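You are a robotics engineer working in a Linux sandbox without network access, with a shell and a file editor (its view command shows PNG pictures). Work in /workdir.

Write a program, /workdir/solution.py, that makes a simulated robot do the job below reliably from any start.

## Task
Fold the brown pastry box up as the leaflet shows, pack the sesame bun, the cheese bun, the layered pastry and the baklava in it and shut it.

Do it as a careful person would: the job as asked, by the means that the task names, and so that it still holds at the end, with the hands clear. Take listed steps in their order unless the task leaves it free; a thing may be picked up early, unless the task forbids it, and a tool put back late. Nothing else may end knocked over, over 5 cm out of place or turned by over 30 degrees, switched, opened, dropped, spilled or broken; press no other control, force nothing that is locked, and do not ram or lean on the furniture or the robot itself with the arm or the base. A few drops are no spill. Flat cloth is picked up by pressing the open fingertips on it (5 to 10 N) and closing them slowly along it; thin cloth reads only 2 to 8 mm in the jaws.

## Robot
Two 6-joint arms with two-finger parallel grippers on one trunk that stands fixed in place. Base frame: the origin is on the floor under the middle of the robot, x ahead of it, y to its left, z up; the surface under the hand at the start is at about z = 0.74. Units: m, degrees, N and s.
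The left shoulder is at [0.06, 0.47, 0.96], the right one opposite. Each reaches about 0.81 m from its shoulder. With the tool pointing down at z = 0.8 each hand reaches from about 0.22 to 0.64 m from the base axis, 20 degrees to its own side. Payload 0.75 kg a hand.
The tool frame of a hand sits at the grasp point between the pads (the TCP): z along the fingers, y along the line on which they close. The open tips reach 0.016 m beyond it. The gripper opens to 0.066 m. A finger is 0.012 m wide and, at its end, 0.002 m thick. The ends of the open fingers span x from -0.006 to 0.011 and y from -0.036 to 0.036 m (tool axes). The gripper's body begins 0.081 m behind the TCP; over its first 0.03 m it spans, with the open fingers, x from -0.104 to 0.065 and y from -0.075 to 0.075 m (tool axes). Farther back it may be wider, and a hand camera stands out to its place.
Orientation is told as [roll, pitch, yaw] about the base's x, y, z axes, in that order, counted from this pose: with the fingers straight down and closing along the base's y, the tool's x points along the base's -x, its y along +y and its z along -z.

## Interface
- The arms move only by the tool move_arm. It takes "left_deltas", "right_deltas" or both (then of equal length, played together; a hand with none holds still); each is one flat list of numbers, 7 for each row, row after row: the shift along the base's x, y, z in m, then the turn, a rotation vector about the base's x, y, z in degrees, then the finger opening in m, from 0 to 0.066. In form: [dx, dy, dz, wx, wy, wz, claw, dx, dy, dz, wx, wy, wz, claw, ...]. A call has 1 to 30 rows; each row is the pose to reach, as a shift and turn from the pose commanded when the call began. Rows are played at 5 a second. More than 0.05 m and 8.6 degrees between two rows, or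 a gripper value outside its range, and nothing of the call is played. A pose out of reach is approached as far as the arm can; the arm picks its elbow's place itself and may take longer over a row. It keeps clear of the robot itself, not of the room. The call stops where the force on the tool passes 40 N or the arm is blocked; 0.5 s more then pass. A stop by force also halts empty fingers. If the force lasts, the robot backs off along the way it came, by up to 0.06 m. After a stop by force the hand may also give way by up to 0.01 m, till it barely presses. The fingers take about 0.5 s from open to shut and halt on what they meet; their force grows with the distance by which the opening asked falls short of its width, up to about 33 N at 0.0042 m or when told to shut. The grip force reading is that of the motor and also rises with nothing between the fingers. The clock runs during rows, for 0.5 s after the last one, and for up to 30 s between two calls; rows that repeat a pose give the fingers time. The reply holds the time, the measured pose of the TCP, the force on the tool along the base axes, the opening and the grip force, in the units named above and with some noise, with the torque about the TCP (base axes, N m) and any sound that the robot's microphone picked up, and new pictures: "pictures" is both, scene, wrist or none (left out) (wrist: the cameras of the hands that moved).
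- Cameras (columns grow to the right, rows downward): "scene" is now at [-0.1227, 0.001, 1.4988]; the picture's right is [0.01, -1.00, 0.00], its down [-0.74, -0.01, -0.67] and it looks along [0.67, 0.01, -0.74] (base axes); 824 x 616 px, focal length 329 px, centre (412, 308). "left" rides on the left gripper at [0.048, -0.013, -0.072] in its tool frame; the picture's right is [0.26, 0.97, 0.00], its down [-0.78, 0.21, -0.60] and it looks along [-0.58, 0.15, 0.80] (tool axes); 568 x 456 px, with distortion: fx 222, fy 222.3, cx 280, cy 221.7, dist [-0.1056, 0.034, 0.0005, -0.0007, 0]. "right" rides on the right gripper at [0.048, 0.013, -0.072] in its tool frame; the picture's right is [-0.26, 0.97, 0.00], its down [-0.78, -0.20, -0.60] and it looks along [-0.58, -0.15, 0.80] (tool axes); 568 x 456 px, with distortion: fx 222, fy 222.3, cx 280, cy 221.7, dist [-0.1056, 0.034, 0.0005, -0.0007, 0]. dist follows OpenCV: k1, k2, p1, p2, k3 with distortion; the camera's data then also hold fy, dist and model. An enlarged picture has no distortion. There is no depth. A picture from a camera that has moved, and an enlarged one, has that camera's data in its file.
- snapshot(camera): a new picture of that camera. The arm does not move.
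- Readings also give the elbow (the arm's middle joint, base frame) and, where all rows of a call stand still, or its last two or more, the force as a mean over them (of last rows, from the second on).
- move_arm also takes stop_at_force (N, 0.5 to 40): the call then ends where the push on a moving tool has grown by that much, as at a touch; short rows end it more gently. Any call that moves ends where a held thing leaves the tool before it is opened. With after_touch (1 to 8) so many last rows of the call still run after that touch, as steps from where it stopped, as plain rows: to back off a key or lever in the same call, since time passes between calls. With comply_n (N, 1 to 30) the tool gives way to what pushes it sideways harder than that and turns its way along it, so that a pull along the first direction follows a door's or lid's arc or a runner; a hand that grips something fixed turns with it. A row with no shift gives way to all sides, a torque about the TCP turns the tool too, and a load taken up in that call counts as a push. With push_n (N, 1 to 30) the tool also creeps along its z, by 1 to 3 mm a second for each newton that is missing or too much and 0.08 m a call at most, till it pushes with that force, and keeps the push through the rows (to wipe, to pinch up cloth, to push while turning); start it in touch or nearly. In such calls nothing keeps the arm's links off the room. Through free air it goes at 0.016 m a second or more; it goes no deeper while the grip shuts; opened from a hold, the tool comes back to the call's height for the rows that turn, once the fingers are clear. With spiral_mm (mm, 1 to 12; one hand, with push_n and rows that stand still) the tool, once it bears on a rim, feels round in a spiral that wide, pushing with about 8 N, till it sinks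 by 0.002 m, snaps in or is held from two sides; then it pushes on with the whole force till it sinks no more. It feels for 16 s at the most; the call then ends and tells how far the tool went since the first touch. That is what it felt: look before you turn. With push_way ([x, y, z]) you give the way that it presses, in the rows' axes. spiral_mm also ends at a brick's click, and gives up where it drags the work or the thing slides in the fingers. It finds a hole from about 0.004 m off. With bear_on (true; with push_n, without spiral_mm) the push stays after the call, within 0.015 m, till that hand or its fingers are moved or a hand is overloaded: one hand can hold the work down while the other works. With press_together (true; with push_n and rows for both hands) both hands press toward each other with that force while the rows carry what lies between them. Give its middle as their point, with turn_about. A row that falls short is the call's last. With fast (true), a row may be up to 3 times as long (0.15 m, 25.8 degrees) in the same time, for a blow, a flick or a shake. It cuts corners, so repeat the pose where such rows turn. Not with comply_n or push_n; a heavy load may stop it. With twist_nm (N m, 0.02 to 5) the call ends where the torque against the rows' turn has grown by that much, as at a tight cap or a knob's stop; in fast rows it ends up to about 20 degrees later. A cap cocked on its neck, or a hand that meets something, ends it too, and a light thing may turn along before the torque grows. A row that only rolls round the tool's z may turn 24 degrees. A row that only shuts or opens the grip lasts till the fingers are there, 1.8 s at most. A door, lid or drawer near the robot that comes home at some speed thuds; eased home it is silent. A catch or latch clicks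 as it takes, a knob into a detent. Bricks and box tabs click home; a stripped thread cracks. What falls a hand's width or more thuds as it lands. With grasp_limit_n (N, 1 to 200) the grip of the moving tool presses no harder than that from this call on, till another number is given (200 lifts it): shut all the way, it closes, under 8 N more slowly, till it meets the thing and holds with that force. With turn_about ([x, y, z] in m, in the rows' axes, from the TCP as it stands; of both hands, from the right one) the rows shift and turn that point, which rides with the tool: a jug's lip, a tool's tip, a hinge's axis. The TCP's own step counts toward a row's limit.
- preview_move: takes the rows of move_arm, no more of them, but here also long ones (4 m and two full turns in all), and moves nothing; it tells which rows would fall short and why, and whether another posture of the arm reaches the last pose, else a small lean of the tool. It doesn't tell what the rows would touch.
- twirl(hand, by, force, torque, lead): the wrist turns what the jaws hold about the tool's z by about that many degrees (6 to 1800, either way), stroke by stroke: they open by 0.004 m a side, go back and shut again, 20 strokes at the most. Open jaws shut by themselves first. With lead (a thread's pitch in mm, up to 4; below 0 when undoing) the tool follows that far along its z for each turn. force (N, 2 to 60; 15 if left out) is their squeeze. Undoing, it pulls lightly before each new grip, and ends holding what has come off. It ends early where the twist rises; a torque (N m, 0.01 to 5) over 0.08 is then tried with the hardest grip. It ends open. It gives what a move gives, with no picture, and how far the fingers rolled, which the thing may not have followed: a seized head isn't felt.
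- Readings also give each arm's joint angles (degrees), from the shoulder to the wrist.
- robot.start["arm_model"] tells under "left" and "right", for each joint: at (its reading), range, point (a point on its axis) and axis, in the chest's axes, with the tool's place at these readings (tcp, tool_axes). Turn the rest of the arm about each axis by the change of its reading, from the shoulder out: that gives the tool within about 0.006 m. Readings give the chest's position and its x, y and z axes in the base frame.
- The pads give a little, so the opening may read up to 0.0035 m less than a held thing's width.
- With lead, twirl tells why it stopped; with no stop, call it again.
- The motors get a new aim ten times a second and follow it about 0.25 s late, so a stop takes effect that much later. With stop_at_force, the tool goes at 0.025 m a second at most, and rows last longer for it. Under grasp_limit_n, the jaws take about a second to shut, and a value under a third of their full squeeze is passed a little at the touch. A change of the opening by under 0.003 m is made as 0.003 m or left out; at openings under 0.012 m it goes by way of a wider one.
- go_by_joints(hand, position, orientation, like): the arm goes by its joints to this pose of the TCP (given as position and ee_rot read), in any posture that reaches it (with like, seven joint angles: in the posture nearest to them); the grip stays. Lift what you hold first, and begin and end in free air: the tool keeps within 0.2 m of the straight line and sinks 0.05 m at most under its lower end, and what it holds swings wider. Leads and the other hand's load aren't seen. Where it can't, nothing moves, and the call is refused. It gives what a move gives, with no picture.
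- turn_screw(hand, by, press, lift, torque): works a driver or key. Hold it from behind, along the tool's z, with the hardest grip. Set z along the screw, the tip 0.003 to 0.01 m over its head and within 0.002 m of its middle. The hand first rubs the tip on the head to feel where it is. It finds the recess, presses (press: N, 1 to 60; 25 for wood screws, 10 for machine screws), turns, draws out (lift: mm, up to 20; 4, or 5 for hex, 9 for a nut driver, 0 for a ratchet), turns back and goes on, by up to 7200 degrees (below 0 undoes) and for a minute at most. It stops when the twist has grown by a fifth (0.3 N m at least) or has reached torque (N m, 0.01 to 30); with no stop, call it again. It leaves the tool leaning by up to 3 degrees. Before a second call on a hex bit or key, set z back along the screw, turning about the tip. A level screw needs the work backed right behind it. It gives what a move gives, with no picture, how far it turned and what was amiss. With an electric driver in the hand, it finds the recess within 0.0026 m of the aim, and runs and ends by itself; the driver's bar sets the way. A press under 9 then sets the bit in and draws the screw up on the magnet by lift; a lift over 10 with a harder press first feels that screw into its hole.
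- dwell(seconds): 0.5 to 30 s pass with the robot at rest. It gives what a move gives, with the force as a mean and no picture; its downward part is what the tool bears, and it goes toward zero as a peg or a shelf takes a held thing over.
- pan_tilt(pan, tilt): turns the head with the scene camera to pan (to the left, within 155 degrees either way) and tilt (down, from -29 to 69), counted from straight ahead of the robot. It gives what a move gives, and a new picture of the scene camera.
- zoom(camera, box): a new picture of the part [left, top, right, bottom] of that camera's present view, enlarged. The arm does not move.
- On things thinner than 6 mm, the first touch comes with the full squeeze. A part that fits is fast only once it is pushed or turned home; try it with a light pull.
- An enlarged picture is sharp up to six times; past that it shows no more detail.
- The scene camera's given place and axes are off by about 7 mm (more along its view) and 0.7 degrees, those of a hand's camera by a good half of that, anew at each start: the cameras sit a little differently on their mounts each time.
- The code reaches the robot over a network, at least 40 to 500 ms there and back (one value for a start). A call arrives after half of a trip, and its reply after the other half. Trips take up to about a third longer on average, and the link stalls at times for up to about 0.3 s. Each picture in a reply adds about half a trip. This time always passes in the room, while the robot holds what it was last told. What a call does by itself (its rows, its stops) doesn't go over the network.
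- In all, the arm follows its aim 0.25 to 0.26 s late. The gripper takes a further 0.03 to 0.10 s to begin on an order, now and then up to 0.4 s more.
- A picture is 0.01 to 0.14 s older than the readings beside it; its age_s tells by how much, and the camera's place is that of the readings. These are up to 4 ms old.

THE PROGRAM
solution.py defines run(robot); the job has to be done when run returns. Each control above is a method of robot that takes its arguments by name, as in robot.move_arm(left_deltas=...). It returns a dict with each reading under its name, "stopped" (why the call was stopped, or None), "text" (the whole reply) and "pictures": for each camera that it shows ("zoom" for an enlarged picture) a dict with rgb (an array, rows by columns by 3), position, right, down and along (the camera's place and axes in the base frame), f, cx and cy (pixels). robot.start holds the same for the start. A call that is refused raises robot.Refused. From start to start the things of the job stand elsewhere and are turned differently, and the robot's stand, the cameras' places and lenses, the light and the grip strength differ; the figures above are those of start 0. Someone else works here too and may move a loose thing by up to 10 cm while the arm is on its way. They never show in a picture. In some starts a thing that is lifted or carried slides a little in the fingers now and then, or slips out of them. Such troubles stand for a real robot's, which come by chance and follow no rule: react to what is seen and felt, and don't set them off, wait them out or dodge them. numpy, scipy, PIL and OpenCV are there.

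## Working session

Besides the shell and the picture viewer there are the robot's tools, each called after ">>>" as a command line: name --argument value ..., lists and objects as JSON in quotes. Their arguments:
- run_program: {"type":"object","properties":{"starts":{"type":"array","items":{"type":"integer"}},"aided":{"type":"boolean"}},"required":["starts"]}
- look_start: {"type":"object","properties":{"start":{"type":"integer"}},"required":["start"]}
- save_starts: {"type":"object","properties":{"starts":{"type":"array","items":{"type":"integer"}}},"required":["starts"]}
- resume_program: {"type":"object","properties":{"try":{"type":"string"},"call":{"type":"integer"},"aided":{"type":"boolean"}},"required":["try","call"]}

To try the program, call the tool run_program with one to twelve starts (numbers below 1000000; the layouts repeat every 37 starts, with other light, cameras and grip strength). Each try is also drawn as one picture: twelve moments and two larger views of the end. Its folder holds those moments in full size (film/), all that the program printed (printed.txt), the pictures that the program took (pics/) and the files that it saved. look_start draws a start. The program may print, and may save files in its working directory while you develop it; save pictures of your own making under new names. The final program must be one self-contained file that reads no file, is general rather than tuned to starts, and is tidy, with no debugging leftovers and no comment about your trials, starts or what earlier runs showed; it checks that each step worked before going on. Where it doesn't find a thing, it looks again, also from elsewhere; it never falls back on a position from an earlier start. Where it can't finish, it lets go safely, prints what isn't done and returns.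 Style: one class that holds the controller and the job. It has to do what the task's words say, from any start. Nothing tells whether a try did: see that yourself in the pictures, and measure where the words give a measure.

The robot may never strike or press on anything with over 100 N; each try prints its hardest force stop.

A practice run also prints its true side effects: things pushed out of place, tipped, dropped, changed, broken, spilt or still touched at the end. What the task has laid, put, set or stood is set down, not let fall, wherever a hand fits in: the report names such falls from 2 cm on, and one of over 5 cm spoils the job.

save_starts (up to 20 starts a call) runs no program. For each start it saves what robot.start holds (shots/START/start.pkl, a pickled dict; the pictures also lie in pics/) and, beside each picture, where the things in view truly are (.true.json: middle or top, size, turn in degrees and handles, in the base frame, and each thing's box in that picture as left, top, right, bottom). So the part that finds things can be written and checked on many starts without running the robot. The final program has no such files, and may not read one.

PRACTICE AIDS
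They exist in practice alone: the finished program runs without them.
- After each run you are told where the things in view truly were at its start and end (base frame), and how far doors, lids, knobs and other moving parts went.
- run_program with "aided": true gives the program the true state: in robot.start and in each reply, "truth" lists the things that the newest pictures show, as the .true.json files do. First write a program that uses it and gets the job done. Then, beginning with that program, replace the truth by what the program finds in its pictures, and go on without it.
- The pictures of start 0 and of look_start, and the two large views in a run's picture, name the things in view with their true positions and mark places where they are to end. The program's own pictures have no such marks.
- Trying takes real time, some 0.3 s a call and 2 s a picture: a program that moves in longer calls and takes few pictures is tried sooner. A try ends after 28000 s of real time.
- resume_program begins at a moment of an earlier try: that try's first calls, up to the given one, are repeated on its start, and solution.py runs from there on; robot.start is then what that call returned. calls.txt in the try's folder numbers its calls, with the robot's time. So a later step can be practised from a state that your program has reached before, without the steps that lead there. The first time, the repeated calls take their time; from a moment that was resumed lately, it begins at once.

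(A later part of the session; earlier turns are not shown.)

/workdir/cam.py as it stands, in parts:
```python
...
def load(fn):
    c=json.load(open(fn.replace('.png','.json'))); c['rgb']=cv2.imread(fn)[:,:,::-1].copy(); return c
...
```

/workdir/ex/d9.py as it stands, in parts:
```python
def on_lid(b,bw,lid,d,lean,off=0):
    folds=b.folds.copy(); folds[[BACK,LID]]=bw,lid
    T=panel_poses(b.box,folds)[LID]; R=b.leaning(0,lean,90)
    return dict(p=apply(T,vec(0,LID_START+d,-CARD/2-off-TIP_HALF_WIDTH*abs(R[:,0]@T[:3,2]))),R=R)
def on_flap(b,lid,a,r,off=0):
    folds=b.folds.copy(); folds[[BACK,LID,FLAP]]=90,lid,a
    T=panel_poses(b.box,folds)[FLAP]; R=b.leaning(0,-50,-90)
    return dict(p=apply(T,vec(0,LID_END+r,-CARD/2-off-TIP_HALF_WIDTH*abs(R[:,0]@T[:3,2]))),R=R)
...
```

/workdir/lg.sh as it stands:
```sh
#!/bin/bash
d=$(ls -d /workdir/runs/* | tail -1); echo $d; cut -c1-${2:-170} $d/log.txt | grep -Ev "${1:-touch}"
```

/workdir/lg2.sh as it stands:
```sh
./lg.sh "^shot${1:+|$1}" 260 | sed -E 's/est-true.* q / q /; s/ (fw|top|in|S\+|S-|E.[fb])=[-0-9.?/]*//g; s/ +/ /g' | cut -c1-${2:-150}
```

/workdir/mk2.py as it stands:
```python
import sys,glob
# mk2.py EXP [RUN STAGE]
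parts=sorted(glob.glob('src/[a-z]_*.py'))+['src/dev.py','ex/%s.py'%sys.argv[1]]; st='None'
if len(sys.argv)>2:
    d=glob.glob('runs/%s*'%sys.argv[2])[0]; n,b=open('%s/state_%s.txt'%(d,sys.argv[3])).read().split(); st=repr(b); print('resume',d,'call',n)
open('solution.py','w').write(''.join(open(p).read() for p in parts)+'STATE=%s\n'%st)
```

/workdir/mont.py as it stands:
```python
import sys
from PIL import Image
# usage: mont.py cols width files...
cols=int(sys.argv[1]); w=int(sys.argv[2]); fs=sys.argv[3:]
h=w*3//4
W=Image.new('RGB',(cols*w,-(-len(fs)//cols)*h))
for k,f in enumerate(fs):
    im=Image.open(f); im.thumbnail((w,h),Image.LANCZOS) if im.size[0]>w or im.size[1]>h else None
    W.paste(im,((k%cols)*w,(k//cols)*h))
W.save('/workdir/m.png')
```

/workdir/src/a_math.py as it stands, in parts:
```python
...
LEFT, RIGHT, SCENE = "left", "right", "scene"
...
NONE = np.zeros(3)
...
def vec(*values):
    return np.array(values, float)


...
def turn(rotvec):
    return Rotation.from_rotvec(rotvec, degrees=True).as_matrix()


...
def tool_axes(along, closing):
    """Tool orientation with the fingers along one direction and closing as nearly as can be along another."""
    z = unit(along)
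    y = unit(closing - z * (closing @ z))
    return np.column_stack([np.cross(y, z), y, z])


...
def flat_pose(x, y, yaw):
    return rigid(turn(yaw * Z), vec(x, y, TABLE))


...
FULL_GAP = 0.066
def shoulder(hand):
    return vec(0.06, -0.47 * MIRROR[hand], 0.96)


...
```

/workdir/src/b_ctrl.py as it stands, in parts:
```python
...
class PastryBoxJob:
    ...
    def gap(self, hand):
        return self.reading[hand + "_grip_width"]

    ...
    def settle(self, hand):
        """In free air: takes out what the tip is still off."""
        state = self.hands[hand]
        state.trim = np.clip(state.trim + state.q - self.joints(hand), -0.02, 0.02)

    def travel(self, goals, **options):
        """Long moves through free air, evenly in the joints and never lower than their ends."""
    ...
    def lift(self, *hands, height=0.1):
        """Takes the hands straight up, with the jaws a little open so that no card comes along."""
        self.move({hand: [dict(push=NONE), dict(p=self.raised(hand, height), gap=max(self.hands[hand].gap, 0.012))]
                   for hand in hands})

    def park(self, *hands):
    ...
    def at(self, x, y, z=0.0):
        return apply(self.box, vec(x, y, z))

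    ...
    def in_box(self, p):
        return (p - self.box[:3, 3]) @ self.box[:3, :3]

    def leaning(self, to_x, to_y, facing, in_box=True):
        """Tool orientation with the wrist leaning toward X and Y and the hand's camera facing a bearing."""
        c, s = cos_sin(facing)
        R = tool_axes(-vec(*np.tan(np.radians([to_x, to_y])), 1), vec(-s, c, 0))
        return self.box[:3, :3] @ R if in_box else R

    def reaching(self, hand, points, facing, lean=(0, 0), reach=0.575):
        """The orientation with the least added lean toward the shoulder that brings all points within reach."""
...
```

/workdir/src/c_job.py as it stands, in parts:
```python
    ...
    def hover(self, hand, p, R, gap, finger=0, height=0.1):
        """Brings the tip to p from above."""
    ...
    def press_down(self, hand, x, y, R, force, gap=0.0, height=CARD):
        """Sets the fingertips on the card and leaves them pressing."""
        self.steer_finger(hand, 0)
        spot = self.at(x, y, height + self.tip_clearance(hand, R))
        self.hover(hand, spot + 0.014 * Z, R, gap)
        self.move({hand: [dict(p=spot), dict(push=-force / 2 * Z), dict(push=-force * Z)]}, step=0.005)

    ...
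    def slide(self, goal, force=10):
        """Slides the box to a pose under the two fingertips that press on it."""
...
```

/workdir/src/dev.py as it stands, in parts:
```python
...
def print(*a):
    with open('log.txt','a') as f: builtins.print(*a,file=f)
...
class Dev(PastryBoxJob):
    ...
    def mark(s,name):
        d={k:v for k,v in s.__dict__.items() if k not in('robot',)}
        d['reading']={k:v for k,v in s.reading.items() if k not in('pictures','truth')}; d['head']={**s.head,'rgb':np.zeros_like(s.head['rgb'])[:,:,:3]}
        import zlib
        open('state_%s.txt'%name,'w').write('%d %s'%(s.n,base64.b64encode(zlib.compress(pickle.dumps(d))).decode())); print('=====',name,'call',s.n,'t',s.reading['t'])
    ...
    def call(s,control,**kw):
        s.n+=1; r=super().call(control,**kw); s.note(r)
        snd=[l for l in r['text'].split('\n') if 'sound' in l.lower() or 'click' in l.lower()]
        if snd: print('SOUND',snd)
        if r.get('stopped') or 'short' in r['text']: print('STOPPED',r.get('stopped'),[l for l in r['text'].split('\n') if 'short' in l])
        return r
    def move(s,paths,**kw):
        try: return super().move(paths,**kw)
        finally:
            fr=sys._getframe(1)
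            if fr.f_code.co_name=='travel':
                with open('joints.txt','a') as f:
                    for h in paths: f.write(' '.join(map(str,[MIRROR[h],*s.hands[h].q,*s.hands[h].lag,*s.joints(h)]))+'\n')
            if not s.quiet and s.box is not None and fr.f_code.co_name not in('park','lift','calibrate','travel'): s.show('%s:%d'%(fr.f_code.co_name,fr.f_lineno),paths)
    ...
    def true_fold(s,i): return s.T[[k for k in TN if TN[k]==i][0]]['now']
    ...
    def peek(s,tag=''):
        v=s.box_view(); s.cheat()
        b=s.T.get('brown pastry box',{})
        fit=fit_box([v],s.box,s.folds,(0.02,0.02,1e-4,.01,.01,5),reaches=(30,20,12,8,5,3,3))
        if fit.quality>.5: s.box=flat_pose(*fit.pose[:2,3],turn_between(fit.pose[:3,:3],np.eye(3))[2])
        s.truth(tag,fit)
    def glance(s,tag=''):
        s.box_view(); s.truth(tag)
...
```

View /workdir/m.png

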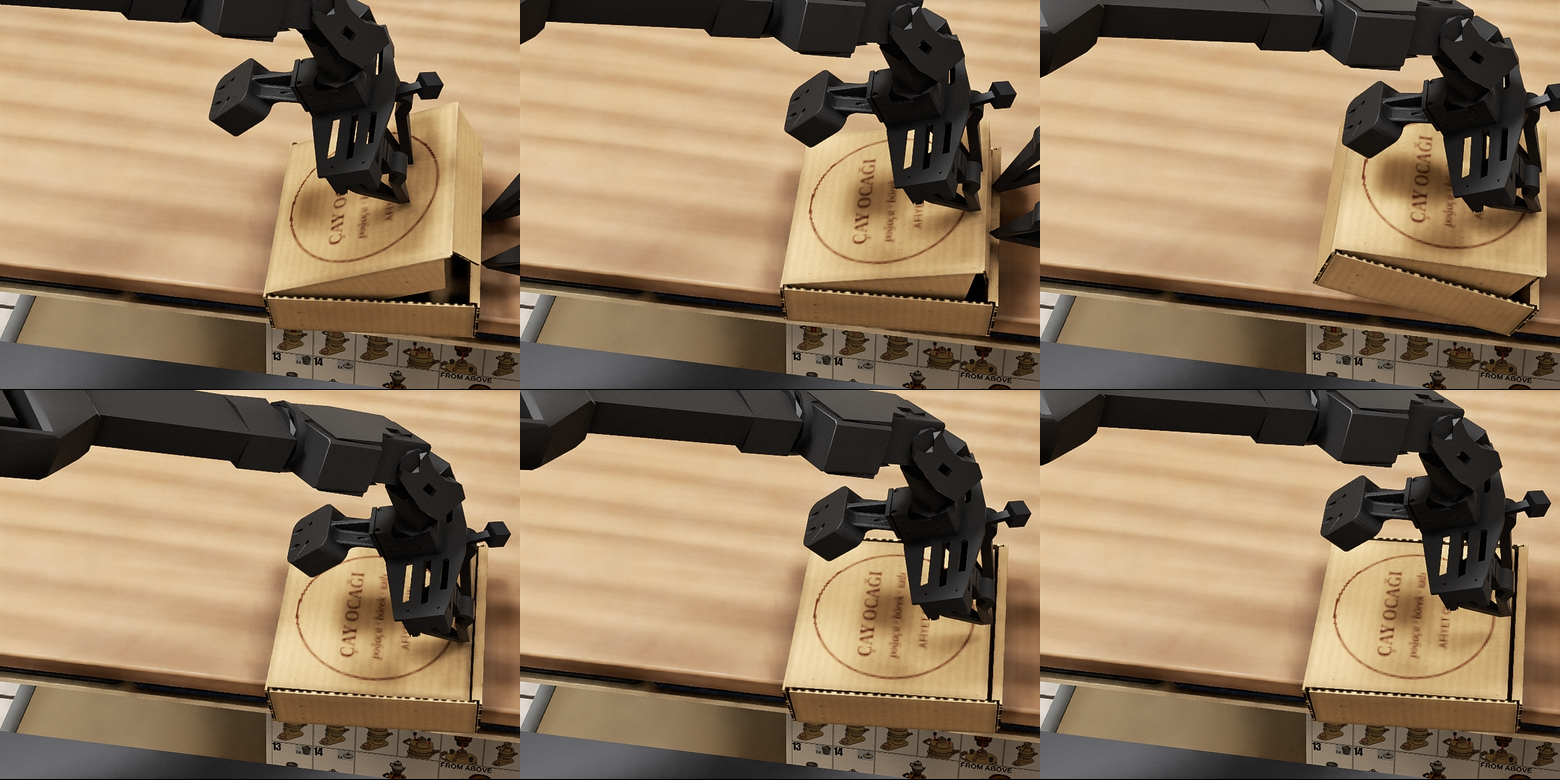

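```bash
cd /workdir; cat > t15.py <<'E'
import json,numpy as np
S=np.array([.06,-.47])
for s in range(20):
    T={t['name']:t for t in (lambda j:j if isinstance(j,list) else j.get('things',j))(json.load(open(f'shots/{s}/pics/000_scene.true.json')))}
    p=T.get('pastry pan'); b=T['brown pastry box']
    o=[]
    for n in ('sesame bun','cheese bun','layered pastry','baklava'):
        if n not in T: o.append('   -   '); continue
        d=np.array(T[n]['centre'][:2])-S; a=(T[n]['yaw']+90-np.degrees(np.arctan2(d[1],d[0]))+90)%180-90
        o.append('%.2f/%3.0f'%(np.linalg.norm(d),a))
    print(s,b['centre'][:2],b['yaw'],p and (p['centre'][:2],p['yaw']),*o,[ (k,v['centre'][:2]) for k,v in T.items() if 'pastry' not in k and 'bun' not in k and k!='baklava'])
print(T.get('sesame bun'))
E
python3 t15.py
```

```text
0 [0.399, 0.134] 0.0 ([0.558, -0.183], 80.0) 0.59/-34 0.57/-47 0.64/-40 0.51/-40 []
1 [0.452, 0.129] -12.0 ([0.412, -0.302], -153.0) 0.43/ 84 0.35/-80 0.35/ 83 0.44/-82 []
2 [0.34, 0.149] -10.0 ([0.333, -0.202], 34.0) 0.34/ 87 0.43/ 74 0.42/ 88 0.36/ 70 []
3 [0.373, 0.034] -3.0 ([0.297, -0.327], -158.0) 0.33/ 73 0.23/-88 0.25/ 67 0.31/-88 []
4 [0.313, 0.151] -29.0 ([0.411, -0.179], -91.0) 0.45/-49 0.47/-33 0.39/-41 0.52/-40 []
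5 [0.357, 0.152] 4.0 ([0.449, -0.3], -149.0) 0.46/-90 0.39/-74 0.38/-90 0.47/-77 []
6 [0.328, 0.223] 7.0 ([0.429, -0.143], -151.0) 0.55/ 73 0.44/ 83 0.47/ 70 0.52/ 84 []
7 [0.502, 0.209] 5.0 ([0.49, -0.149], 137.0) 0.60/ 13 0.48/  7 0.58/  5 0.49/ 16 []
8 [0.357, 0.08] -9.0 ([0.358, -0.32], 119.0) 0.39/  8 0.28/ -5 0.39/ -4 0.29/ 11 []
9 [0.442, 0.266] 16.0 ([0.462, -0.154], 146.0) 0.57/ 20 0.45/ 15 0.55/ 12 0.48/ 24 []
10 [0.405, 0.191] -6.0 ([0.368, -0.26], 146.0) 0.44/ 24 0.31/ 18 0.41/ 14 0.34/ 31 []
11 [0.322, 0.151] 19.0 ([0.346, -0.185], -9.0) 0.34/ 36 0.47/ 36 0.39/ 45 0.43/ 28 []
12 [0.358, 0.095] 25.0 None 0.41/ 79 0.51/ 69 0.49/ 81 0.44/ 66 []
13 [0.521, 0.216] 9.0 ([0.534, -0.125], -14.0) 0.52/ 40 0.65/ 40 0.58/ 46 0.60/ 34 []
14 [0.384, 0.146] 28.0 ([0.366, -0.235], 15.0) 0.33/ 73 0.44/ 63 0.41/ 76 0.37/ 58 []
15 [0.415, 0.09] 30.0 None 0.48/ 42 0.61/ 41 0.54/ 49 0.56/ 35 []
16 [0.282, 0.054] 11.0 ([0.384, -0.347], -114.0) 0.34/-56 0.36/-34 0.28/-46 0.41/-44 []
17 [0.344, 0.017] -29.0 ([0.391, -0.299], -122.0) 0.39/-69 0.37/-49 0.31/-64 0.44/-56 []
18 [0.267, 0.122] -8.0 ([0.472, -0.21], -117.0) 0.50/-67 0.48/-51 0.43/-62 0.55/-57 []
19 [0.419, 0.117] 35.0 ([0.473, -0.259], 135.0) 0.53/ 20 0.40/ 15 0.50/ 12 0.43/ 25 []
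{'name': 'sesame bun', 'centre': [0.539, -0.251, 0.759], 'size': [0.051, 0.066, 0.03], 'yaw': 135.0, 'tilt': 0, 'foot_top_z': [0.744, 0.774], 'box': [503, 233, 528, 254]}
```

```bash
cd /workdir; cat > ex/d11.py <<'E'
def experiment(b):
    b.quiet=False
    for f in (22,28):
        b.move({RIGHT:dict(push=-f*Z)},hold=3); b.glance('top %d'%f); print(b.true_fold(TOP))
    b.move({RIGHT:[dict(push=NONE),dict(p=b.at(0,-.087,.07)),dict(p=b.at(0,-.081,.07)),dict(p=b.at(0,-.081,.0585))]},step=.005,hold=1)
    for f in (15,22,28):
        b.move({RIGHT:dict(push=-f*Z)},hold=3); b.glance('top %d'%f); print(b.true_fold(TOP))
    b.park(RIGHT); b.peek(); print(b.true_fold(TOP))
    b.press_down(LEFT,0,0.0,b.leaning(0,10,90),12,0.05)
    b.slide(flat_pose(.35,.10,0),12); b.park(LEFT); b.peek()
    b.call('snapshot',camera=SCENE)
    b.mark('slid')
    for name,(x,y,lean) in (('sesame bun',(.031,.038,27)),('layered pastry',(-.036,.043,20)),('cheese bun',(-.031,-.03,5)),('baklava',(.038,-.035,12))):
        t=b.T[name]; c=np.array(t['centre']); w=t['size'][0]
        long=turn((t['yaw']+90)*Z)@X; long*=np.sign(long@(shoulder(RIGHT)-c))
        R=tool_axes(-(Z+long*np.tan(np.radians(lean))),np.cross(Z,long))
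        tip=vec(c[0],c[1],c[2]-.002)+R[:,2]*.006
        b.hover(RIGHT,tip+.035*Z,R,FULL_GAP,0,height=.1)
        b.call('snapshot',camera=RIGHT)
        b.move({RIGHT:dict(p=tip)},step=.012,hold=1)
        b.move({RIGHT:dict(gap=0.0)},hold=6,grasp_limit_n=4); print('grip',b.gap(RIGHT),b.reading['right_gripper_force'])
        g=b.gap(RIGHT)
        b.move({RIGHT:dict(p=tip+.075*Z)},carrying=True,pictures='wrist')
        R=b.leaning(0,-lean,-90); tip=b.at(x,y,t['size'][2]/2+.003)+R[:,2]*.006
        b.travel({RIGHT:dict(p=tip+.07*Z,R=R)},carrying=True,hold=1); b.settle(RIGHT)
        b.move({RIGHT:dict(p=tip+.002*Z)},step=.015,hold=2,carrying=True)
        b.move({RIGHT:dict(gap=g+.01)},hold=2)
        b.move({RIGHT:dict(p=tip+.08*Z)},step=.02); b.glance(name)
        print(name,b.in_box(np.array(b.T[name]['centre']))*1e3,b.T[name]['yaw'],b.T[name]['tilt'])
    b.park(RIGHT); b.peek(); b.mark('packed')
E
python3 mk2.py d11 064 pack
```

```text
resume runs/064_start7 call 348
```

>>> resume_program --try "runs/064_start7" --call 348 --aided true

```text
start 7: the program ran to its end; ended at 768 s after 28 calls; force stops 0; side effects: order bun sesame is still touched; picture: runs/067_start7/film.png
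truly, at the start (base frame, m): brown pastry box middle [0.502, 0.209, 0.741], turned 5.0 degrees; sesame bun middle [0.556, -0.139, 0.759], turned 137.0 degrees; brown pastry box inside top [0.502, 0.211, 0.743], turned 5.0 degrees; cheese bun middle [0.425, -0.159, 0.759], turned 137.0 degrees; layered pastry middle [0.496, -0.083, 0.757], turned 137.0 degrees; baklava middle [0.484, -0.215, 0.756], turned 137.0 degrees; brown pastry box left front ear middle [0.401, 0.082, 0.741], turned to -0.0 degrees (shut 90.0, open 0.0); brown pastry box left side middle [0.39, 0.199, 0.741], turned to 0.0 degrees (shut 90.0, open 0.0); brown pastry box front wall middle [0.514, 0.092, 0.741], turned to -0.0 degrees (shut 90.0, open 0.0); brown pastry box wall top middle [0.517, 0.062, 0.741], turned to -0.0 degrees (shut 90.0, open 0.0); brown pastry box inner wall middle [0.519, 0.033, 0.741], turned to -0.0 degrees (shut 90.0, open 0.0); brown pastry box left back ear middle [0.379, 0.316, 0.741], turned to 0.0 degrees (shut 90.0, open 0.0); pastry pan middle [0.49, -0.149, 0.744], turned 137.0 degrees; brown pastry box back wall middle [0.491, 0.327, 0.741], turned to -0.0 degrees (shut 90.0, open 0.0); brown pastry box right front ear middle [0.626, 0.103, 0.741], turned to -0.0 degrees (shut 90.0, open 0.0); brown pastry box right side middle [0.615, 0.22, 0.741], turned to 0.0 degrees (shut 90.0, open 0.0)
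truly, at the end (base frame, m): brown pastry box middle [0.357, 0.102, 0.741], turned 2.0 degrees; sesame bun middle [0.554, -0.136, 0.835], turned 137.0 degrees; brown pastry box inside top [0.357, 0.104, 0.743], turned 2.0 degrees; cheese bun middle [0.424, -0.158, 0.759], turned 137.0 degrees; layered pastry middle [0.495, -0.082, 0.757], turned 137.0 degrees; baklava middle [0.484, -0.214, 0.756], turned 137.0 degrees; pastry pan middle [0.49, -0.148, 0.744], turned 137.0 degrees; brown pastry box lid flap middle [0.348, 0.33, 0.922], turned to 77.5 degrees (shut 90.0, open 0.0); brown pastry box lid middle [0.35, 0.292, 0.836], turned to 23.5 degrees (shut 90.0, open 0.0); brown pastry box left lid wing middle [0.269, 0.275, 0.852], turned to 92.7 degrees (shut 90.0, open 0.0); brown pastry box wall top middle [0.361, 0.014, 0.794], turned to 91.8 degrees (shut 90.0, open 0.0); brown pastry box front wall middle [0.361, 0.01, 0.768], turned to 89.5 degrees (shut 90.0, open 0.0); brown pastry box right lid wing middle [0.431, 0.281, 0.852], turned to 92.3 degrees (shut 90.0, open 0.0); brown pastry box inner wall middle [0.36, 0.017, 0.768], turned to 87.4 degrees (shut 90.0, open 0.0); brown pastry box right side middle [0.443, 0.105, 0.768], turned to 90.0 degrees (shut 90.0, open 0.0); brown pastry box back wall middle [0.352, 0.217, 0.755], turned to 29.2 degrees (shut 90.0, open 0.0)
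truly, parts that move: brown pastry box left front ear turns from 90 (shut) to 0 (open) degrees: -0 at the start, -0 to 89.6 on the way, 89.6 at the end; brown pastry box left side turns from 90 (shut) to 0 (open) degrees: 0 at the start, 0 to 90.3 on the way, 90.3 at the end; brown pastry box front wall turns from 90 (shut) to 0 (open) degrees: -0 at the start, -0 to 89.6 on the way, 89.5 at the end; brown pastry box wall top turns from 90 (shut) to 0 (open) degrees: -0 at the start, -0 to 91.8 on the way, 91.8 at the end; brown pastry box inner wall turns from 90 (shut) to 0 (open) degrees: -0 at the start, -0 to 98.5 on the way, 87.4 at the end; brown pastry box left back ear turns from 90 (shut) to 0 (open) degrees: 0 at the start, 0 to 88.9 on the way, 88.9 at the end; brown pastry box back wall turns from 90 (shut) to 0 (open) degrees: -0 at the start, -0 to 33.1 on the way, 29.2 at the end; brown pastry box right front ear turns from 90 (shut) to 0 (open) degrees: -0 at the start, -0 to -0 on the way, -0 at the end
```

```bash
cd /workdir; ./lg2.sh 'hover' 130
```

```text
/workdir/runs/067_start7
[349] experiment:1101 r B [ -3.4 -91.8 57.8] err [-1.5 -1.5 -0.7] F [ 2.4 -0. 24.5] g 60.3 q [ 54 42 81 27 36 121]
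 > top 22 [350] true [0.36, 0.125, 0.742] 4.0 tilt 0 est-true [ 2.1 -3.3] 3.3 bw=33/23 lid=21 flap=82 W+=92? W-=93?
80.6
[351] experiment:1101 r B [ -3.7 -92.1 57.6] err [-1.7 -1.7 -0.9] F [ 2.1 -0.1 30.1] g 60.0 q [ 54 42 81 27 36 121]
 > top 28 [352] true [0.36, 0.125, 0.742] 4.0 tilt 0 est-true [ 2.1 -3.3] 3.3 bw=33/23 lid=21 flap=82 W+=92? W-=93?
80.6
[353] experiment:1102 r B [ 1.7 -80.7 61.4] err [1.7 0.3 2.9] F [-1.9 -1.6 2.4] g 60.5 q [ 54 43 78 26 36 123]
[354] experiment:1104 r B [ 1.8 -80.8 60.4] err [1.8 0.2 1.9] F [-0.1 -1.6 18.7] g 60.5 q [ 54 43 78 26 36 122]
 > top 15 [355] true [0.36, 0.125, 0.741] 5.0 tilt 0 est-true [ 2.1 -3.3] 3.3 bw=33/23 lid=22/21 flap=82 W+=92? W-=93?
80.7
[356] experiment:1104 r B [ 1.7 -80.9 60. ] err [1.7 0.1 1.5] F [ 0.8 0.2 21.8] g 60.5 q [ 54 43 78 25 36 122]
 > top 22 [357] true [0.36, 0.125, 0.742] 5.0 tilt 0 est-true [ 2.1 -3.3] 3.3 bw=33/23 lid=22/21 flap=82 W+=92? W-=93?
84.3
[358] experiment:1104 r B [ 1.3 -80.7 59.9] err [1.3 0.3 1.4] F [-1. -0.1 27.9] g 60.7 q [ 54 43 78 25 36 122]
 > top 28 [359] true [0.36, 0.125, 0.742] 5.0 tilt 0 est-true [ 2.1 -3.3] 3.3 bw=33/23 lid=22/21 flap=82 W+=92? W-=93?
91.0
 > [362] true [0.36, 0.125, 0.741] 4.0 tilt 0 q 0.75 bw=33 lid=22 flap=82 W+=92 W-=93
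91.8
[365] press_down:755 l B [-2.8 -0.1 4.7] err [-2.8 -0.1 0.8] F [-3.3 4.7 19.6] g 49.2 q [ 47 35 102 7 38 133]
[366] slide:785 l B [ -9.1 -21.7 4.4] err [4. 1.7 0.5] F [-2.3 4.6 16.3] g 49.9 q [ 50 37 98 7 39 133]
 > [369] true [0.357, 0.102, 0.741] 2.0 tilt 0 q 0.73 bw=29 lid=24 flap=78 W+=92 W-=93
===== slid call 370 t 752.0
[374] experiment:1117 r B [ 193.2 -243.9 10.8] err [-0.7 -2.4 -0.8] F [-4.2 -2.4 3.4] g 66.0 q [ 33 47 80 11 26 154]
[375] experiment:1118 r B [ 194.6 -242.3 10.7] err [ 0.6 -0.9 -1. ] F [-0.4 -0.7 1.8] g 39.8 q [ 33 48 80 11 26 153]
grip 0.0398 7.3
[376] experiment:1120 r B [ 193.8 -240.6 86.9] err [-0.2 0.9 0.2] F [-0.1 -0.4 -2.9] g 40.7 q [ 33 39 79 8 34 157]
Traceback (most recent call last):
 File "solution.py", line 1092, in run
 try: experiment(b)
 ~~~~~~~~~~^^^
 File "solution.py", line 1122, in experiment
 b.travel({RIGHT:dict(p=tip+.07*Z,R=R)},carrying=True,hold=1); b.settle(RIGHT)
 ~~~~~~~~^^^^^^^^^^^^^^^^^^^^^^^^^^^^^^^^^^^^^^^^^^^^^^^^^^^^
 File "solution.py", line 549, in travel
 raise Setback(f"the {hand} hand cannot reach {np.round(goal['p'], 3)}")
<run_path>.Setback: the right hand cannot reach [0.4 0.1 0.8]
```

```bash
cd /workdir; cat > ex/d12.py <<'E'
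def experiment(b):
    b.quiet=False
    for name,(x,y,lean) in (('sesame bun',(.031,.026,28)),('layered pastry',(-.036,.036,24)),('cheese bun',(-.031,-.033,5)),('baklava',(.038,-.039,12))):
        t=b.T[name]; c=np.array(t['centre']); w=t['size'][0]
        long=turn((t['yaw']+90)*Z)@X; long*=np.sign(long@(shoulder(RIGHT)-c))
        R=tool_axes(-(Z+long*np.tan(np.radians(lean))),np.cross(Z,long))
        tip=vec(c[0],c[1],c[2]-.002)+R[:,2]*.006
        b.hover(RIGHT,tip+.035*Z,R,FULL_GAP,0,height=.1)
        b.call('snapshot',camera=RIGHT)
        b.move({RIGHT:dict(p=tip)},step=.012,hold=1)
        b.move({RIGHT:dict(gap=0.0)},hold=6,grasp_limit_n=2.5); print('grip',b.gap(RIGHT),b.reading['right_gripper_force'])
        g=b.gap(RIGHT)
        b.move({RIGHT:dict(p=tip+.075*Z)},carrying=True,pictures='wrist')
        spot=b.at(x,y,t['size'][2]/2+.003)
        R=b.reaching(RIGHT,[spot,spot+.07*Z],-90,(0,-lean),.592); tip=spot+R[:,2]*.006; print('lean',np.degrees(np.arctan((R[:,2]@b.box[:3,:3])[:2]/R[2,2])))
        b.travel({RIGHT:dict(p=tip+.07*Z,R=R)},carrying=True,hold=1); b.settle(RIGHT)
        b.move({RIGHT:dict(p=tip+.002*Z)},step=.015,hold=2,carrying=True)
        b.move({RIGHT:dict(gap=w+.008)},hold=2)
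        b.move({RIGHT:dict(p=tip+.08*Z)},step=.02); b.glance(name)
        print(name,b.in_box(np.array(b.T[name]['centre']))*1e3,b.T[name]['yaw'],b.T[name]['tilt'],b.T[name]['size'])
    b.park(RIGHT); b.peek(); b.mark('packed')
E
python3 mk2.py d12 067 slid
```

```text
resume runs/067_start7 call 370
```

>>> resume_program --try "runs/067_start7" --call 370 --aided true

```text
start 7: the program ran to its end; ended at 845 s after 50 calls; force stops 0; side effects: none; picture: runs/068_start7/film.png
truly, at the start (base frame, m): brown pastry box middle [0.502, 0.209, 0.741], turned 5.0 degrees; sesame bun middle [0.556, -0.139, 0.759], turned 137.0 degrees; brown pastry box inside top [0.502, 0.211, 0.743], turned 5.0 degrees; cheese bun middle [0.425, -0.159, 0.759], turned 137.0 degrees; layered pastry middle [0.496, -0.083, 0.757], turned 137.0 degrees; baklava middle [0.484, -0.215, 0.756], turned 137.0 degrees; brown pastry box left front ear middle [0.401, 0.082, 0.741], turned to -0.0 degrees (shut 90.0, open 0.0); brown pastry box left side middle [0.39, 0.199, 0.741], turned to 0.0 degrees (shut 90.0, open 0.0); brown pastry box front wall middle [0.514, 0.092, 0.741], turned to -0.0 degrees (shut 90.0, open 0.0); brown pastry box wall top middle [0.517, 0.062, 0.741], turned to -0.0 degrees (shut 90.0, open 0.0); brown pastry box inner wall middle [0.519, 0.033, 0.741], turned to -0.0 degrees (shut 90.0, open 0.0); brown pastry box left back ear middle [0.379, 0.316, 0.741], turned to 0.0 degrees (shut 90.0, open 0.0); pastry pan middle [0.49, -0.149, 0.744], turned 137.0 degrees; brown pastry box back wall middle [0.491, 0.327, 0.741], turned to -0.0 degrees (shut 90.0, open 0.0); brown pastry box right front ear middle [0.626, 0.103,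 0.741], turned to -0.0 degrees (shut 90.0, open 0.0); brown pastry box right side middle [0.615, 0.22, 0.741], turned to 0.0 degrees (shut 90.0, open 0.0)
truly, at the end (base frame, m): brown pastry box middle [0.352, 0.1, 0.741], turned 1.0 degrees; sesame bun middle [0.379, 0.127, 0.758], turned -180.0 degrees; brown pastry box inside top [0.352, 0.101, 0.743], turned 1.0 degrees; cheese bun middle [0.325, 0.068, 0.758], turned -178.0 degrees; layered pastry middle [0.314, 0.133, 0.756], turned -178.0 degrees; baklava middle [0.393, 0.064, 0.755], turned -177.0 degrees; brown pastry box lid flap middle [0.348, 0.327, 0.923], turned to 77.5 degrees (shut 90.0, open 0.0); brown pastry box lid middle [0.349, 0.29, 0.837], turned to 23.6 degrees (shut 90.0, open 0.0); brown pastry box left lid wing middle [0.268, 0.273, 0.852], turned to 92.7 degrees (shut 90.0, open 0.0); brown pastry box right lid wing middle [0.43, 0.277, 0.852], turned to 92.2 degrees (shut 90.0, open 0.0); brown pastry box back wall middle [0.35, 0.215, 0.755], turned to 29.4 degrees (shut 90.0, open 0.0); brown pastry box left back ear middle [0.293, 0.187, 0.768], turned to 88.8 degrees (shut 90.0, open 0.0); brown pastry box right back ear middle [0.408, 0.19, 0.768], turned to 87.7 degrees (shut 90.0, open 0.0); pastry pan middle [0.488, -0.144, 0.744], turned 136.0 degrees; brown pastry box left side middle [0.266, 0.098, 0.768], turned to 89.3 degrees (shut 90.0, open 0.0); brown pastry box right side middle [0.439, 0.101, 0.768], turned to 90.0 degrees (shut 90.0, open 0.0)
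truly, parts that move: brown pastry box left front ear turns from 90 (shut) to 0 (open) degrees: -0 at the start, -0 to 89.6 on the way, 89.6 at the end; brown pastry box left side turns from 90 (shut) to 0 (open) degrees: 0 at the start, 0 to 90.3 on the way, 89.3 at the end; brown pastry box front wall turns from 90 (shut) to 0 (open) degrees: -0 at the start, -0 to 89.6 on the way, 89.5 at the end; brown pastry box wall top turns from 90 (shut) to 0 (open) degrees: -0 at the start, -0 to 91.8 on the way, 91.8 at the end; brown pastry box inner wall turns from 90 (shut) to 0 (open) degrees: -0 at the start, -0 to 98.5 on the way, 87.4 at the end; brown pastry box left back ear turns from 90 (shut) to 0 (open) degrees: 0 at the start, 0 to 88.9 on the way, 88.8 at the end; brown pastry box back wall turns from 90 (shut) to 0 (open) degrees: -0 at the start, -0 to 33.1 on the way, 29.4 at the end; brown pastry box right front ear turns from 90 (shut) to 0 (open) degrees: -0 at the start, -0 to -0 on the way, -0 at the end
```

```bash
cd /workdir; ./lg2.sh 'hover' 130
```

```text
/workdir/runs/068_start7
[374] experiment:1107 r B [ 192. -243.4 10.8] err [-2. -2. -0.9] F [-4.6 -2.8 4.5] g 66.0 q [ 33 47 81 12 25 153]
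[375] experiment:1108 r B [ 193.5 -242.1 10.9] err [-0.5 -0.7 -0.8] F [-2.6 -1.7 2.9] g 41.6 q [ 33 47 81 13 24 152]
grip 0.0416 3.7
[376] experiment:1110 r B [ 192.7 -240.6 85.7] err [-1.3 0.8 -1. ] F [-0.2 -0.4 -2.9] g 41.9 q [ 33 39 80 9 34 157]
lean [ -1.4 -29.9]
[378] experiment:1114 r B [29.5 30.5 12.8] err [-1.6 1.5 -2. ] F [-2.7 -3.4 0.7] g 41.9 q [ 58 68 39 17 48 136]
[379] experiment:1115 r B [30. 30.8 13. ] err [-1.2 1.8 -1.8] F [-2.7 -3.6 2.2] g 58.9 q [ 58 68 39 17 48 136]
[380] experiment:1116 r B [29.9 30.8 94.1] err [-1.2 1.9 1.3] F [-0.3 -0.3 -1.8] g 58.9 q [ 58 61 37 15 56 140]
 > sesame bun [381] true [0.357, 0.102, 0.741] 2.0 tilt 0 est-true [ 0.7 -2.7] 1.5 bw=29 lid=24 flap=78 W+=92 W-=93?
sesame bun [25.1 29. 18. ] -179.0 0 [0.051, 0.066, 0.03]
[386] experiment:1107 r B [ 134.4 -186.4 10.1] err [ 0.2 -3.3 0.6] F [-3.5 -2.7 4.3] g 66.0 q [ 42 46 82 2 27 170]
[387] experiment:1108 r B [ 135.7 -187. 9.7] err [ 1.5 -3.9 0.2] F [-1.6 -2.7 4.1] g 41.4 q [ 42 46 82 2 27 170]
grip 0.0414 2.6
[388] experiment:1110 r B [ 134.8 -185.9 86. ] err [ 0.5 -2.8 1.5] F [ 1.1 0.2 -2.8] g 41.4 q [ 42 38 81 1 36 171]
lean [ 0. -24.]
[390] experiment:1114 r B [-38.2 36. 6.6] err [-2.2 -2.4 -6.4] F [-3. -8.6 2.2] g 41.4 q [ 65 64 45 11 50 145]
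[391] experiment:1115 r B [-37.3 36.9 6.7] err [-1.3 -1.6 -6.3] F [-3.1 -5.7 3.1] g 54.5 q [ 65 65 44 11 50 145]
[392] experiment:1116 r B [-36.4 38.8 90.4] err [-0.4 0.4 -0.6] F [ 1.7 1.7 -2.6] g 54.5 q [ 65 57 43 9 58 147]
 > layered pastry [393] true [0.351, 0.1, 0.741] 0.0 tilt 0 est-true [ 6.7 -0.7] 1.5 bw=29/29 lid=24? flap=78 W+=92? W-=93
layered pastry [-43.8 34.8 16. ] -179.0 0 [0.046, 0.056, 0.027]
[398] experiment:1107 r B [ 60.3 -259.3 10.3] err [ 0.3 -0.7 -0.8] F [0.6 1.2 2. ] g 66.0 q [ 42 38 93 -3 42 174]
[399] experiment:1108 r B [ 58.1 -259.3 8.3] err [-1.8 -0.7 -2.7] F [ 0.1 -0.9 2. ] g 45.1 q [ 42 38 94 -2 42 173]
grip 0.0451 2.0
[400] experiment:1110 r B [ 59.3 -258.6 86.8] err [-0.6 0.1 0.8] F [-0.1 -0.1 -2.8] g 45.1 q [ 42 30 92 -3 52 174]
lean [ 0. -5.]
[402] experiment:1114 r B [-31.4 -31. 13.1] err [-0.4 1.5 -0.9] F [-0.1 -0.7 1.2] g 45.1 q [ 64 62 45 -1 67 151]
[403] experiment:1115 r B [-32. -31.7 10.3] err [-1. 0.7 -3.7] F [0.2 2. 0.9] g 59.1 q [ 64 62 45 -1 67 151]
[404] experiment:1116 r B [-33.4 -31.4 93.7] err [-2.4 1.1 1.7] F [-1.1 -0.3 -2.2] g 59.1 q [ 65 55 42 -1 76 151]
 > cheese bun [405] true [0.351, 0.1, 0.741] 0.0 tilt 0 est-true [ 6.7 -0.7] 1.5 bw=29/29 lid=24?/24 flap=78 W+=92?/92 W-=93?
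cheese bun [-34.5 -30.5 18. ] -178.0 0 [0.051, 0.066, 0.03]
[410] experiment:1107 r B [ 120.5 -317.5 9.7] err [ 1.5 -1.8 1.5] F [-1.2 -1.2 5.4] g 66.0 q [ 31 38 96 3 34 158]
[411] experiment:1108 r B [ 122.4 -318.5 9.5] err [ 3.4 -2.8 1.4] F [-1.1 -1.4 8. ] g 36.6 q [ 31 38 96 2 34 159]
grip 0.0366 3.4
[412] experiment:1110 r B [ 119.8 -318.6 83.9] err [ 0.8 -3. 0.8] F [-0.3 -1. -2.2] g 36.8 q [ 31 29 94 1 44 160]
lean [ -1.6 -14.3]
[414] experiment:1114 r B [ 37.5 -36.1 13.2] err [-0.7 1.4 1.5] F [0. 1.3 1.3] g 36.8 q [ 57 63 44 4 59 142]
[415] experiment:1115 r B [ 36.5 -35.6 12.9] err [-1.6 2. 1.2] F [-0.8 -1. 1.2] g 46.7 q [ 57 63 45 5 59 141]
[416] experiment:1116 r B [ 37.7 -34.4 95.8] err [-0.5 3.1 6.1] F [ 2.8 4.3 -2. ] g 46.7 q [ 57 56 42 4 67 143]
 > baklava [417] true [0.352, 0.1, 0.741] 1.0 tilt 0 est-true [ 5.7 -0.7] 1.5 bw=29/29 lid=24?/24 flap=78 W+=92?/92 W-=93?
baklava [ 34.4 -36.3 15. ] -177.0 0 [0.038, 0.048, 0.025]
 > [420] true [0.352, 0.1, 0.741] 1.0 tilt 0 q 0.76 bw=29 lid=24 flap=78 W+=92 W-=93
===== packed call 420 t 844.3
```

```bash
cd /workdir
python3 - <<'E'
s=open('ex/d9.py').read()
head=s[:s.index('def experiment')]
open('ex/d13.py','w').write(head+'''def experiment(b):
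    b.quiet=False
    b.hover(RIGHT,b.at(0,-.108,.03),b.leaning(0,-50,-90),.05,0); b.move({RIGHT:dict(p=b.at(0,-.0975,.03))},hold=1)
    bw,lid=b.folds[[BACK,LID]]
    s=on_lid(b,bw,lid,.15,60,.02); out=s['p']-.05*s['R'][:,2]
    b.hover(LEFT,out,s['R'],.04,0,height=.2); b.hands[LEFT].trim*=0
    b.move({LEFT:[s]})
    for path in (((bw,lid,.13,60),(45,25,.10,50),(58,28,.07,40),(68,28,.04,32)),((80,30,.025,25),),((90,32,.025,20),),((90,45,.03,15),(90,52,.05,15),(90,60,.09,15),(90,68,.12,15),)):
        b.move({LEFT:[on_lid(b,*p) for p in path]},step=.02,hold=1); b.glance(str(path[-1]))
    b.settle(LEFT); b.move({LEFT:{}},hold=1); b.peek()
    b.mark('tuck')
    b.move({RIGHT:[dict(p=b.at(0,-.115,.035)),dict(p=b.at(0,-.125,.08)),on_flap(b,68,78,.034,.008)]},step=.02,hold=1); b.settle(RIGHT)
    b.move({RIGHT:[on_flap(b,68,a,.034) for a in (80,90,100,110,120)]},step=.008,hold=1); b.glance('pushed')
    b.move({LEFT:[on_lid(b,90,l,.12,15) for l in (72,76,80)],RIGHT:[on_flap(b,72,120,.034),on_flap(b,76,120,.027)]},step=.005,hold=1); b.glance('80')
    b.move({RIGHT:[dict(p=b.at(0,-.11,.075)),dict(p=b.at(0,-.15,.12))]}); b.glance('left alone')
    b.move({LEFT:[on_lid(b,90,l,.15,15) for l in (85,90)]},step=.005,hold=2); b.glance('down')
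    b.mark('down')
    for f in (4,10,18):
        b.move({LEFT:[on_lid(b,90,91,.15,15),dict(push=-f*Z)]},hold=4,step=.005); b.glance('pressed %d'%f)
        b.move({LEFT:[dict(push=NONE),on_lid(b,90,82,.15,15)]},step=.003,hold=10); b.glance('eased')
        if b.true_fold(LID)>88: break
    b.lift(LEFT); b.park(LEFT,RIGHT); b.peek('free')
    for k in range(2):
        b.call('dwell',seconds=20); b.glance()
''')
E
python3 mk2.py d13 068 packed
```

```text
resume runs/068_start7 call 420
```

>>> resume_program --try "runs/068_start7" --call 420 --aided true

```text
start 7: the program ran to its end; ended at 941 s after 36 calls; force stops 0; side effects: none; picture: runs/069_start7/film.png
truly, at the start (base frame, m): brown pastry box middle [0.502, 0.209, 0.741], turned 5.0 degrees; sesame bun middle [0.556, -0.139, 0.759], turned 137.0 degrees; brown pastry box inside top [0.502, 0.211, 0.743], turned 5.0 degrees; cheese bun middle [0.425, -0.159, 0.759], turned 137.0 degrees; layered pastry middle [0.496, -0.083, 0.757], turned 137.0 degrees; baklava middle [0.484, -0.215, 0.756], turned 137.0 degrees; brown pastry box left front ear middle [0.401, 0.082, 0.741], turned to -0.0 degrees (shut 90.0, open 0.0); brown pastry box left side middle [0.39, 0.199, 0.741], turned to 0.0 degrees (shut 90.0, open 0.0); brown pastry box front wall middle [0.514, 0.092, 0.741], turned to -0.0 degrees (shut 90.0, open 0.0); brown pastry box wall top middle [0.517, 0.062, 0.741], turned to -0.0 degrees (shut 90.0, open 0.0); brown pastry box inner wall middle [0.519, 0.033, 0.741], turned to -0.0 degrees (shut 90.0, open 0.0); brown pastry box left back ear middle [0.379, 0.316, 0.741], turned to 0.0 degrees (shut 90.0, open 0.0); pastry pan middle [0.49, -0.149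, 0.744], turned 137.0 degrees; brown pastry box back wall middle [0.491, 0.327, 0.741], turned to -0.0 degrees (shut 90.0, open 0.0); brown pastry box right front ear middle [0.626, 0.103, 0.741], turned to -0.0 degrees (shut 90.0, open 0.0); brown pastry box right side middle [0.615, 0.22, 0.741], turned to 0.0 degrees (shut 90.0, open 0.0)
truly, at the end (base frame, m): brown pastry box middle [0.352, 0.102, 0.741], turned 1.0 degrees; brown pastry box back wall middle [0.35, 0.194, 0.768], turned to 90.0 degrees (shut 90.0, open 0.0); brown pastry box left back ear middle [0.292, 0.189, 0.768], turned to 89.6 degrees (shut 90.0, open 0.0); brown pastry box lid middle [0.352, 0.107, 0.791], turned to 92.1 degrees (shut 90.0, open 0.0); brown pastry box left lid wing middle [0.271, 0.102, 0.77], turned to 92.2 degrees (shut 90.0, open 0.0); pastry pan middle [0.488, -0.144, 0.744], turned 136.0 degrees; brown pastry box left side middle [0.265, 0.1, 0.768], turned to 89.5 degrees (shut 90.0, open 0.0); brown pastry box right lid wing middle [0.433, 0.106, 0.77], turned to 92.1 degrees (shut 90.0, open 0.0); brown pastry box right side middle [0.438, 0.104, 0.768], turned to 90.0 degrees (shut 90.0, open 0.0)
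truly, parts that move: brown pastry box left front ear turns from 90 (shut) to 0 (open) degrees: -0 at the start, -0 to 89.6 on the way, 89.6 at the end; brown pastry box left side turns from 90 (shut) to 0 (open) degrees: 0 at the start, 0 to 90.3 on the way, 89.5 at the end; brown pastry box front wall turns from 90 (shut) to 0 (open) degrees: -0 at the start, -0 to 89.5 on the way, 89.5 at the end; brown pastry box wall top turns from 90 (shut) to 0 (open) degrees: -0 at the start, -0 to 91.8 on the way, 91.8 at the end; brown pastry box inner wall turns from 90 (shut) to 0 (open) degrees: -0 at the start, -0 to 87.4 on the way, 87.4 at the end; brown pastry box left back ear turns from 90 (shut) to 0 (open) degrees: 0 at the start, 0 to 89.6 on the way, 89.6 at the end; brown pastry box back wall turns from 90 (shut) to 0 (open) degrees: -0 at the start, -0 to 90 on the way, 90 at the end; brown pastry box right front ear turns from 90 (shut) to 0 (open) degrees: -0 at the start, -0 to -0 on the way, -0 at the end
```

```bash
cd /workdir; ./lg2.sh 'hover' 130
```

```text
/workdir/runs/069_start7
[423] experiment:1108 r B [ -0.5 -98. 29.5] err [-0.5 -0.5 -0.5] F [-3.5 -4.9 1.8] g 49.7 q [ 47 42 102 90 31 53]
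[426] experiment:1112 l B [ -2.5 248. 127.7] err [-2.5 -0.8 -3.9] F [1.6 0.6 1.4] g 39.8 q [-11 17 133 60 71 35]
[427] experiment:1114 l B [ 1.3 114.5 87.3] err [ 1.3 1.9 -3.7] F [-2.1 3.1 0.6] g 39.8 q [ 27 14 126 49 37 77]
 > (68, 28, 0.04, 32) [428] true [0.352, 0.101, 0.741] 1.0 tilt 0 est-true [ 2.4 -4. ] 0.7 bw=66/29 lid=36/24 flap=78 W+=92 W-=93
[429] experiment:1114 l B [ 0.6 97.2 76. ] err [ 0.6 0.3 -3. ] F [-3.4 3.2 2.3] g 39.8 q [ 33 16 122 36 35 94]
 > (80, 30, 0.025, 25) [430] true [0.352, 0.101, 0.741] 1.0 tilt 0 est-true [ 2.4 -4. ] 0.7 bw=79/29 lid=42/24 flap=78? W+=92 W-=9
[431] experiment:1114 l B [ 0.7 83.1 74.2] err [ 0.7 1. -4. ] F [-3.1 3.7 1.8] g 39.8 q [ 37 18 117 24 37 108]
 > (90, 32, 0.025, 20) [432] true [0.352, 0.101, 0.741] 2.0 tilt 0 est-true [ 2.4 -4. ] 0.7 bw=90/29 lid=43/24 flap=78? W+=92 W-=9
[433] experiment:1114 l B [ 0.5 -18.3 99.8] err [ 0.5 0.7 -1.6] F [-2.1 4.3 0.1] g 39.8 q [ 50 27 95 9 49 134]
 > (90, 68, 0.12, 15) [434] true [0.353, 0.1, 0.741] 1.0 tilt 0 est-true [ 1.4 -3. ] 0.7 bw=90/29 lid=68/24 flap=78 W+=92 W-=93
[435] experiment:1115 l B [ 0.9 -19.3 101. ] err [ 0.9 -0.3 -0.5] F [-0.8 3.7 1.5] g 39.8 q [ 50 27 94 8 49 135]
 > [436] true [0.353, 0.1, 0.741] 1.0 tilt 0 q 0.75 bw=90? lid=68 flap=78 W+=92 W-=93
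===== tuck call 436 t 870.6
[437] experiment:1117 r B [ -0.5 -97.1 100.3] err [-0.5 0.5 3. ] F [-1.9 -3. -0.7] g 49.7 q [ 48 32 102 77 31 69]
[438] experiment:1118 r B [ 3.4 -74.6 81.9] err [ 3.4 -3.9 -3.6] F [-3.3 -4.5 1.6] g 49.7 q [49 37 97 76 30 72]
 > pushed [439] true [0.353, 0.1, 0.741] 1.0 tilt 0 est-true [ 0.6 -1.5] 1.1 bw=90? lid=72/68 flap=110/78 W+=92 W-=93
[440] experiment:1119 l B [ 1.8 -28.2 78.1] err [ 1.8 -1.8 0.9] F [-0.6 2.3 2. ] g 39.8 q [ 51 30 94 9 46 135]
[440] experiment:1119 r B [ 3. -78.9 65.9] err [ 3. -3.1 -3.3] F [0.3 0.2 1.6] g 49.7 q [49 39 98 81 30 66]
 > 80 [441] true [0.352, 0.102, 0.741] 1.0 tilt 0 est-true [ 1.6 -3.5] 1.1 bw=90? lid=84/68 flap=107/78 W+=92/92 W-=92/93
[442] experiment:1120 r B [ 0.1 -150.6 119.7] err [ 0.1 -0.6 -0.3] F [ 2.6 2.5 -2.6] g 49.7 q [ 42 25 111 76 35 66]
 > left alone [443] true [0.352, 0.102, 0.741] 1.0 tilt 0 est-true [ 1.6 -3.5] 1.1 bw=90? lid=84/68 flap=92/78 W+=92/92 W-=92/93
[444] experiment:1121 l B [ 1.3 -59.5 58. ] err [ 1.3 -1. 0.7] F [-0.5 2. 2.3] g 39.8 q [ 53 36 88 8 46 138]
 > down [445] true [0.352, 0.102, 0.741] 1.0 tilt 0 est-true [ 1.6 -3.5] 1.1 bw=90? lid=90/68 flap=91/78 W+=92/92 W-=92/93
===== down call 445 t 883.7
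[446] experiment:1124 l B [ 0.1 -58.6 52. ] err [ 0.1 -0.1 -2.8] F [1.2 0.3 5.8] g 39.8 q [ 53 36 88 8 45 138]
 > pressed 4 [447] true [0.352, 0.102, 0.741] 1.0 tilt 0 est-true [ 1.6 -3.5] 1.1 bw=90? lid=92/68 flap=88/78 W+=92/92 W-=92/93
[448] experiment:1125 l B [ 1. -61. 82.8] err [ 1. -4.2 5.3] F [ 2.5 -3.3 -2.3] g 39.8 q [ 53 33 87 7 48 139]
 > eased [449] true [0.352, 0.102, 0.741] 1.0 tilt 0 est-true [ 1.6 -3.5] 1.1 bw=90? lid=92/68 flap=88/78 W+=92/92 W-=92/93
 > free [452] true [0.352, 0.102, 0.741] 1.0 tilt 0 q 0.70 bw=90 lid=92 flap=88 W+=92 W-=92
 > [454] true [0.352, 0.102, 0.741] 1.0 tilt 0 est-true [ 1.2 -2.7] 1.2 bw=90 lid=92 flap=88? W+=92 W-=92
 > [456] true [0.352, 0.102, 0.741] 1.0 tilt 0 est-true [ 1.2 -2.7] 1.2 bw=90 lid=92 flap=88? W+=92 W-=92
```

```bash
cd /workdir; cd runs/069*/pics; python3 ../../../mont.py 3 520 $(ls *zoom.png | sed -n '3p;5p;7p;8p;13p') ../film/$(ls ../film | tail -1)
```

```text
(no output)
```

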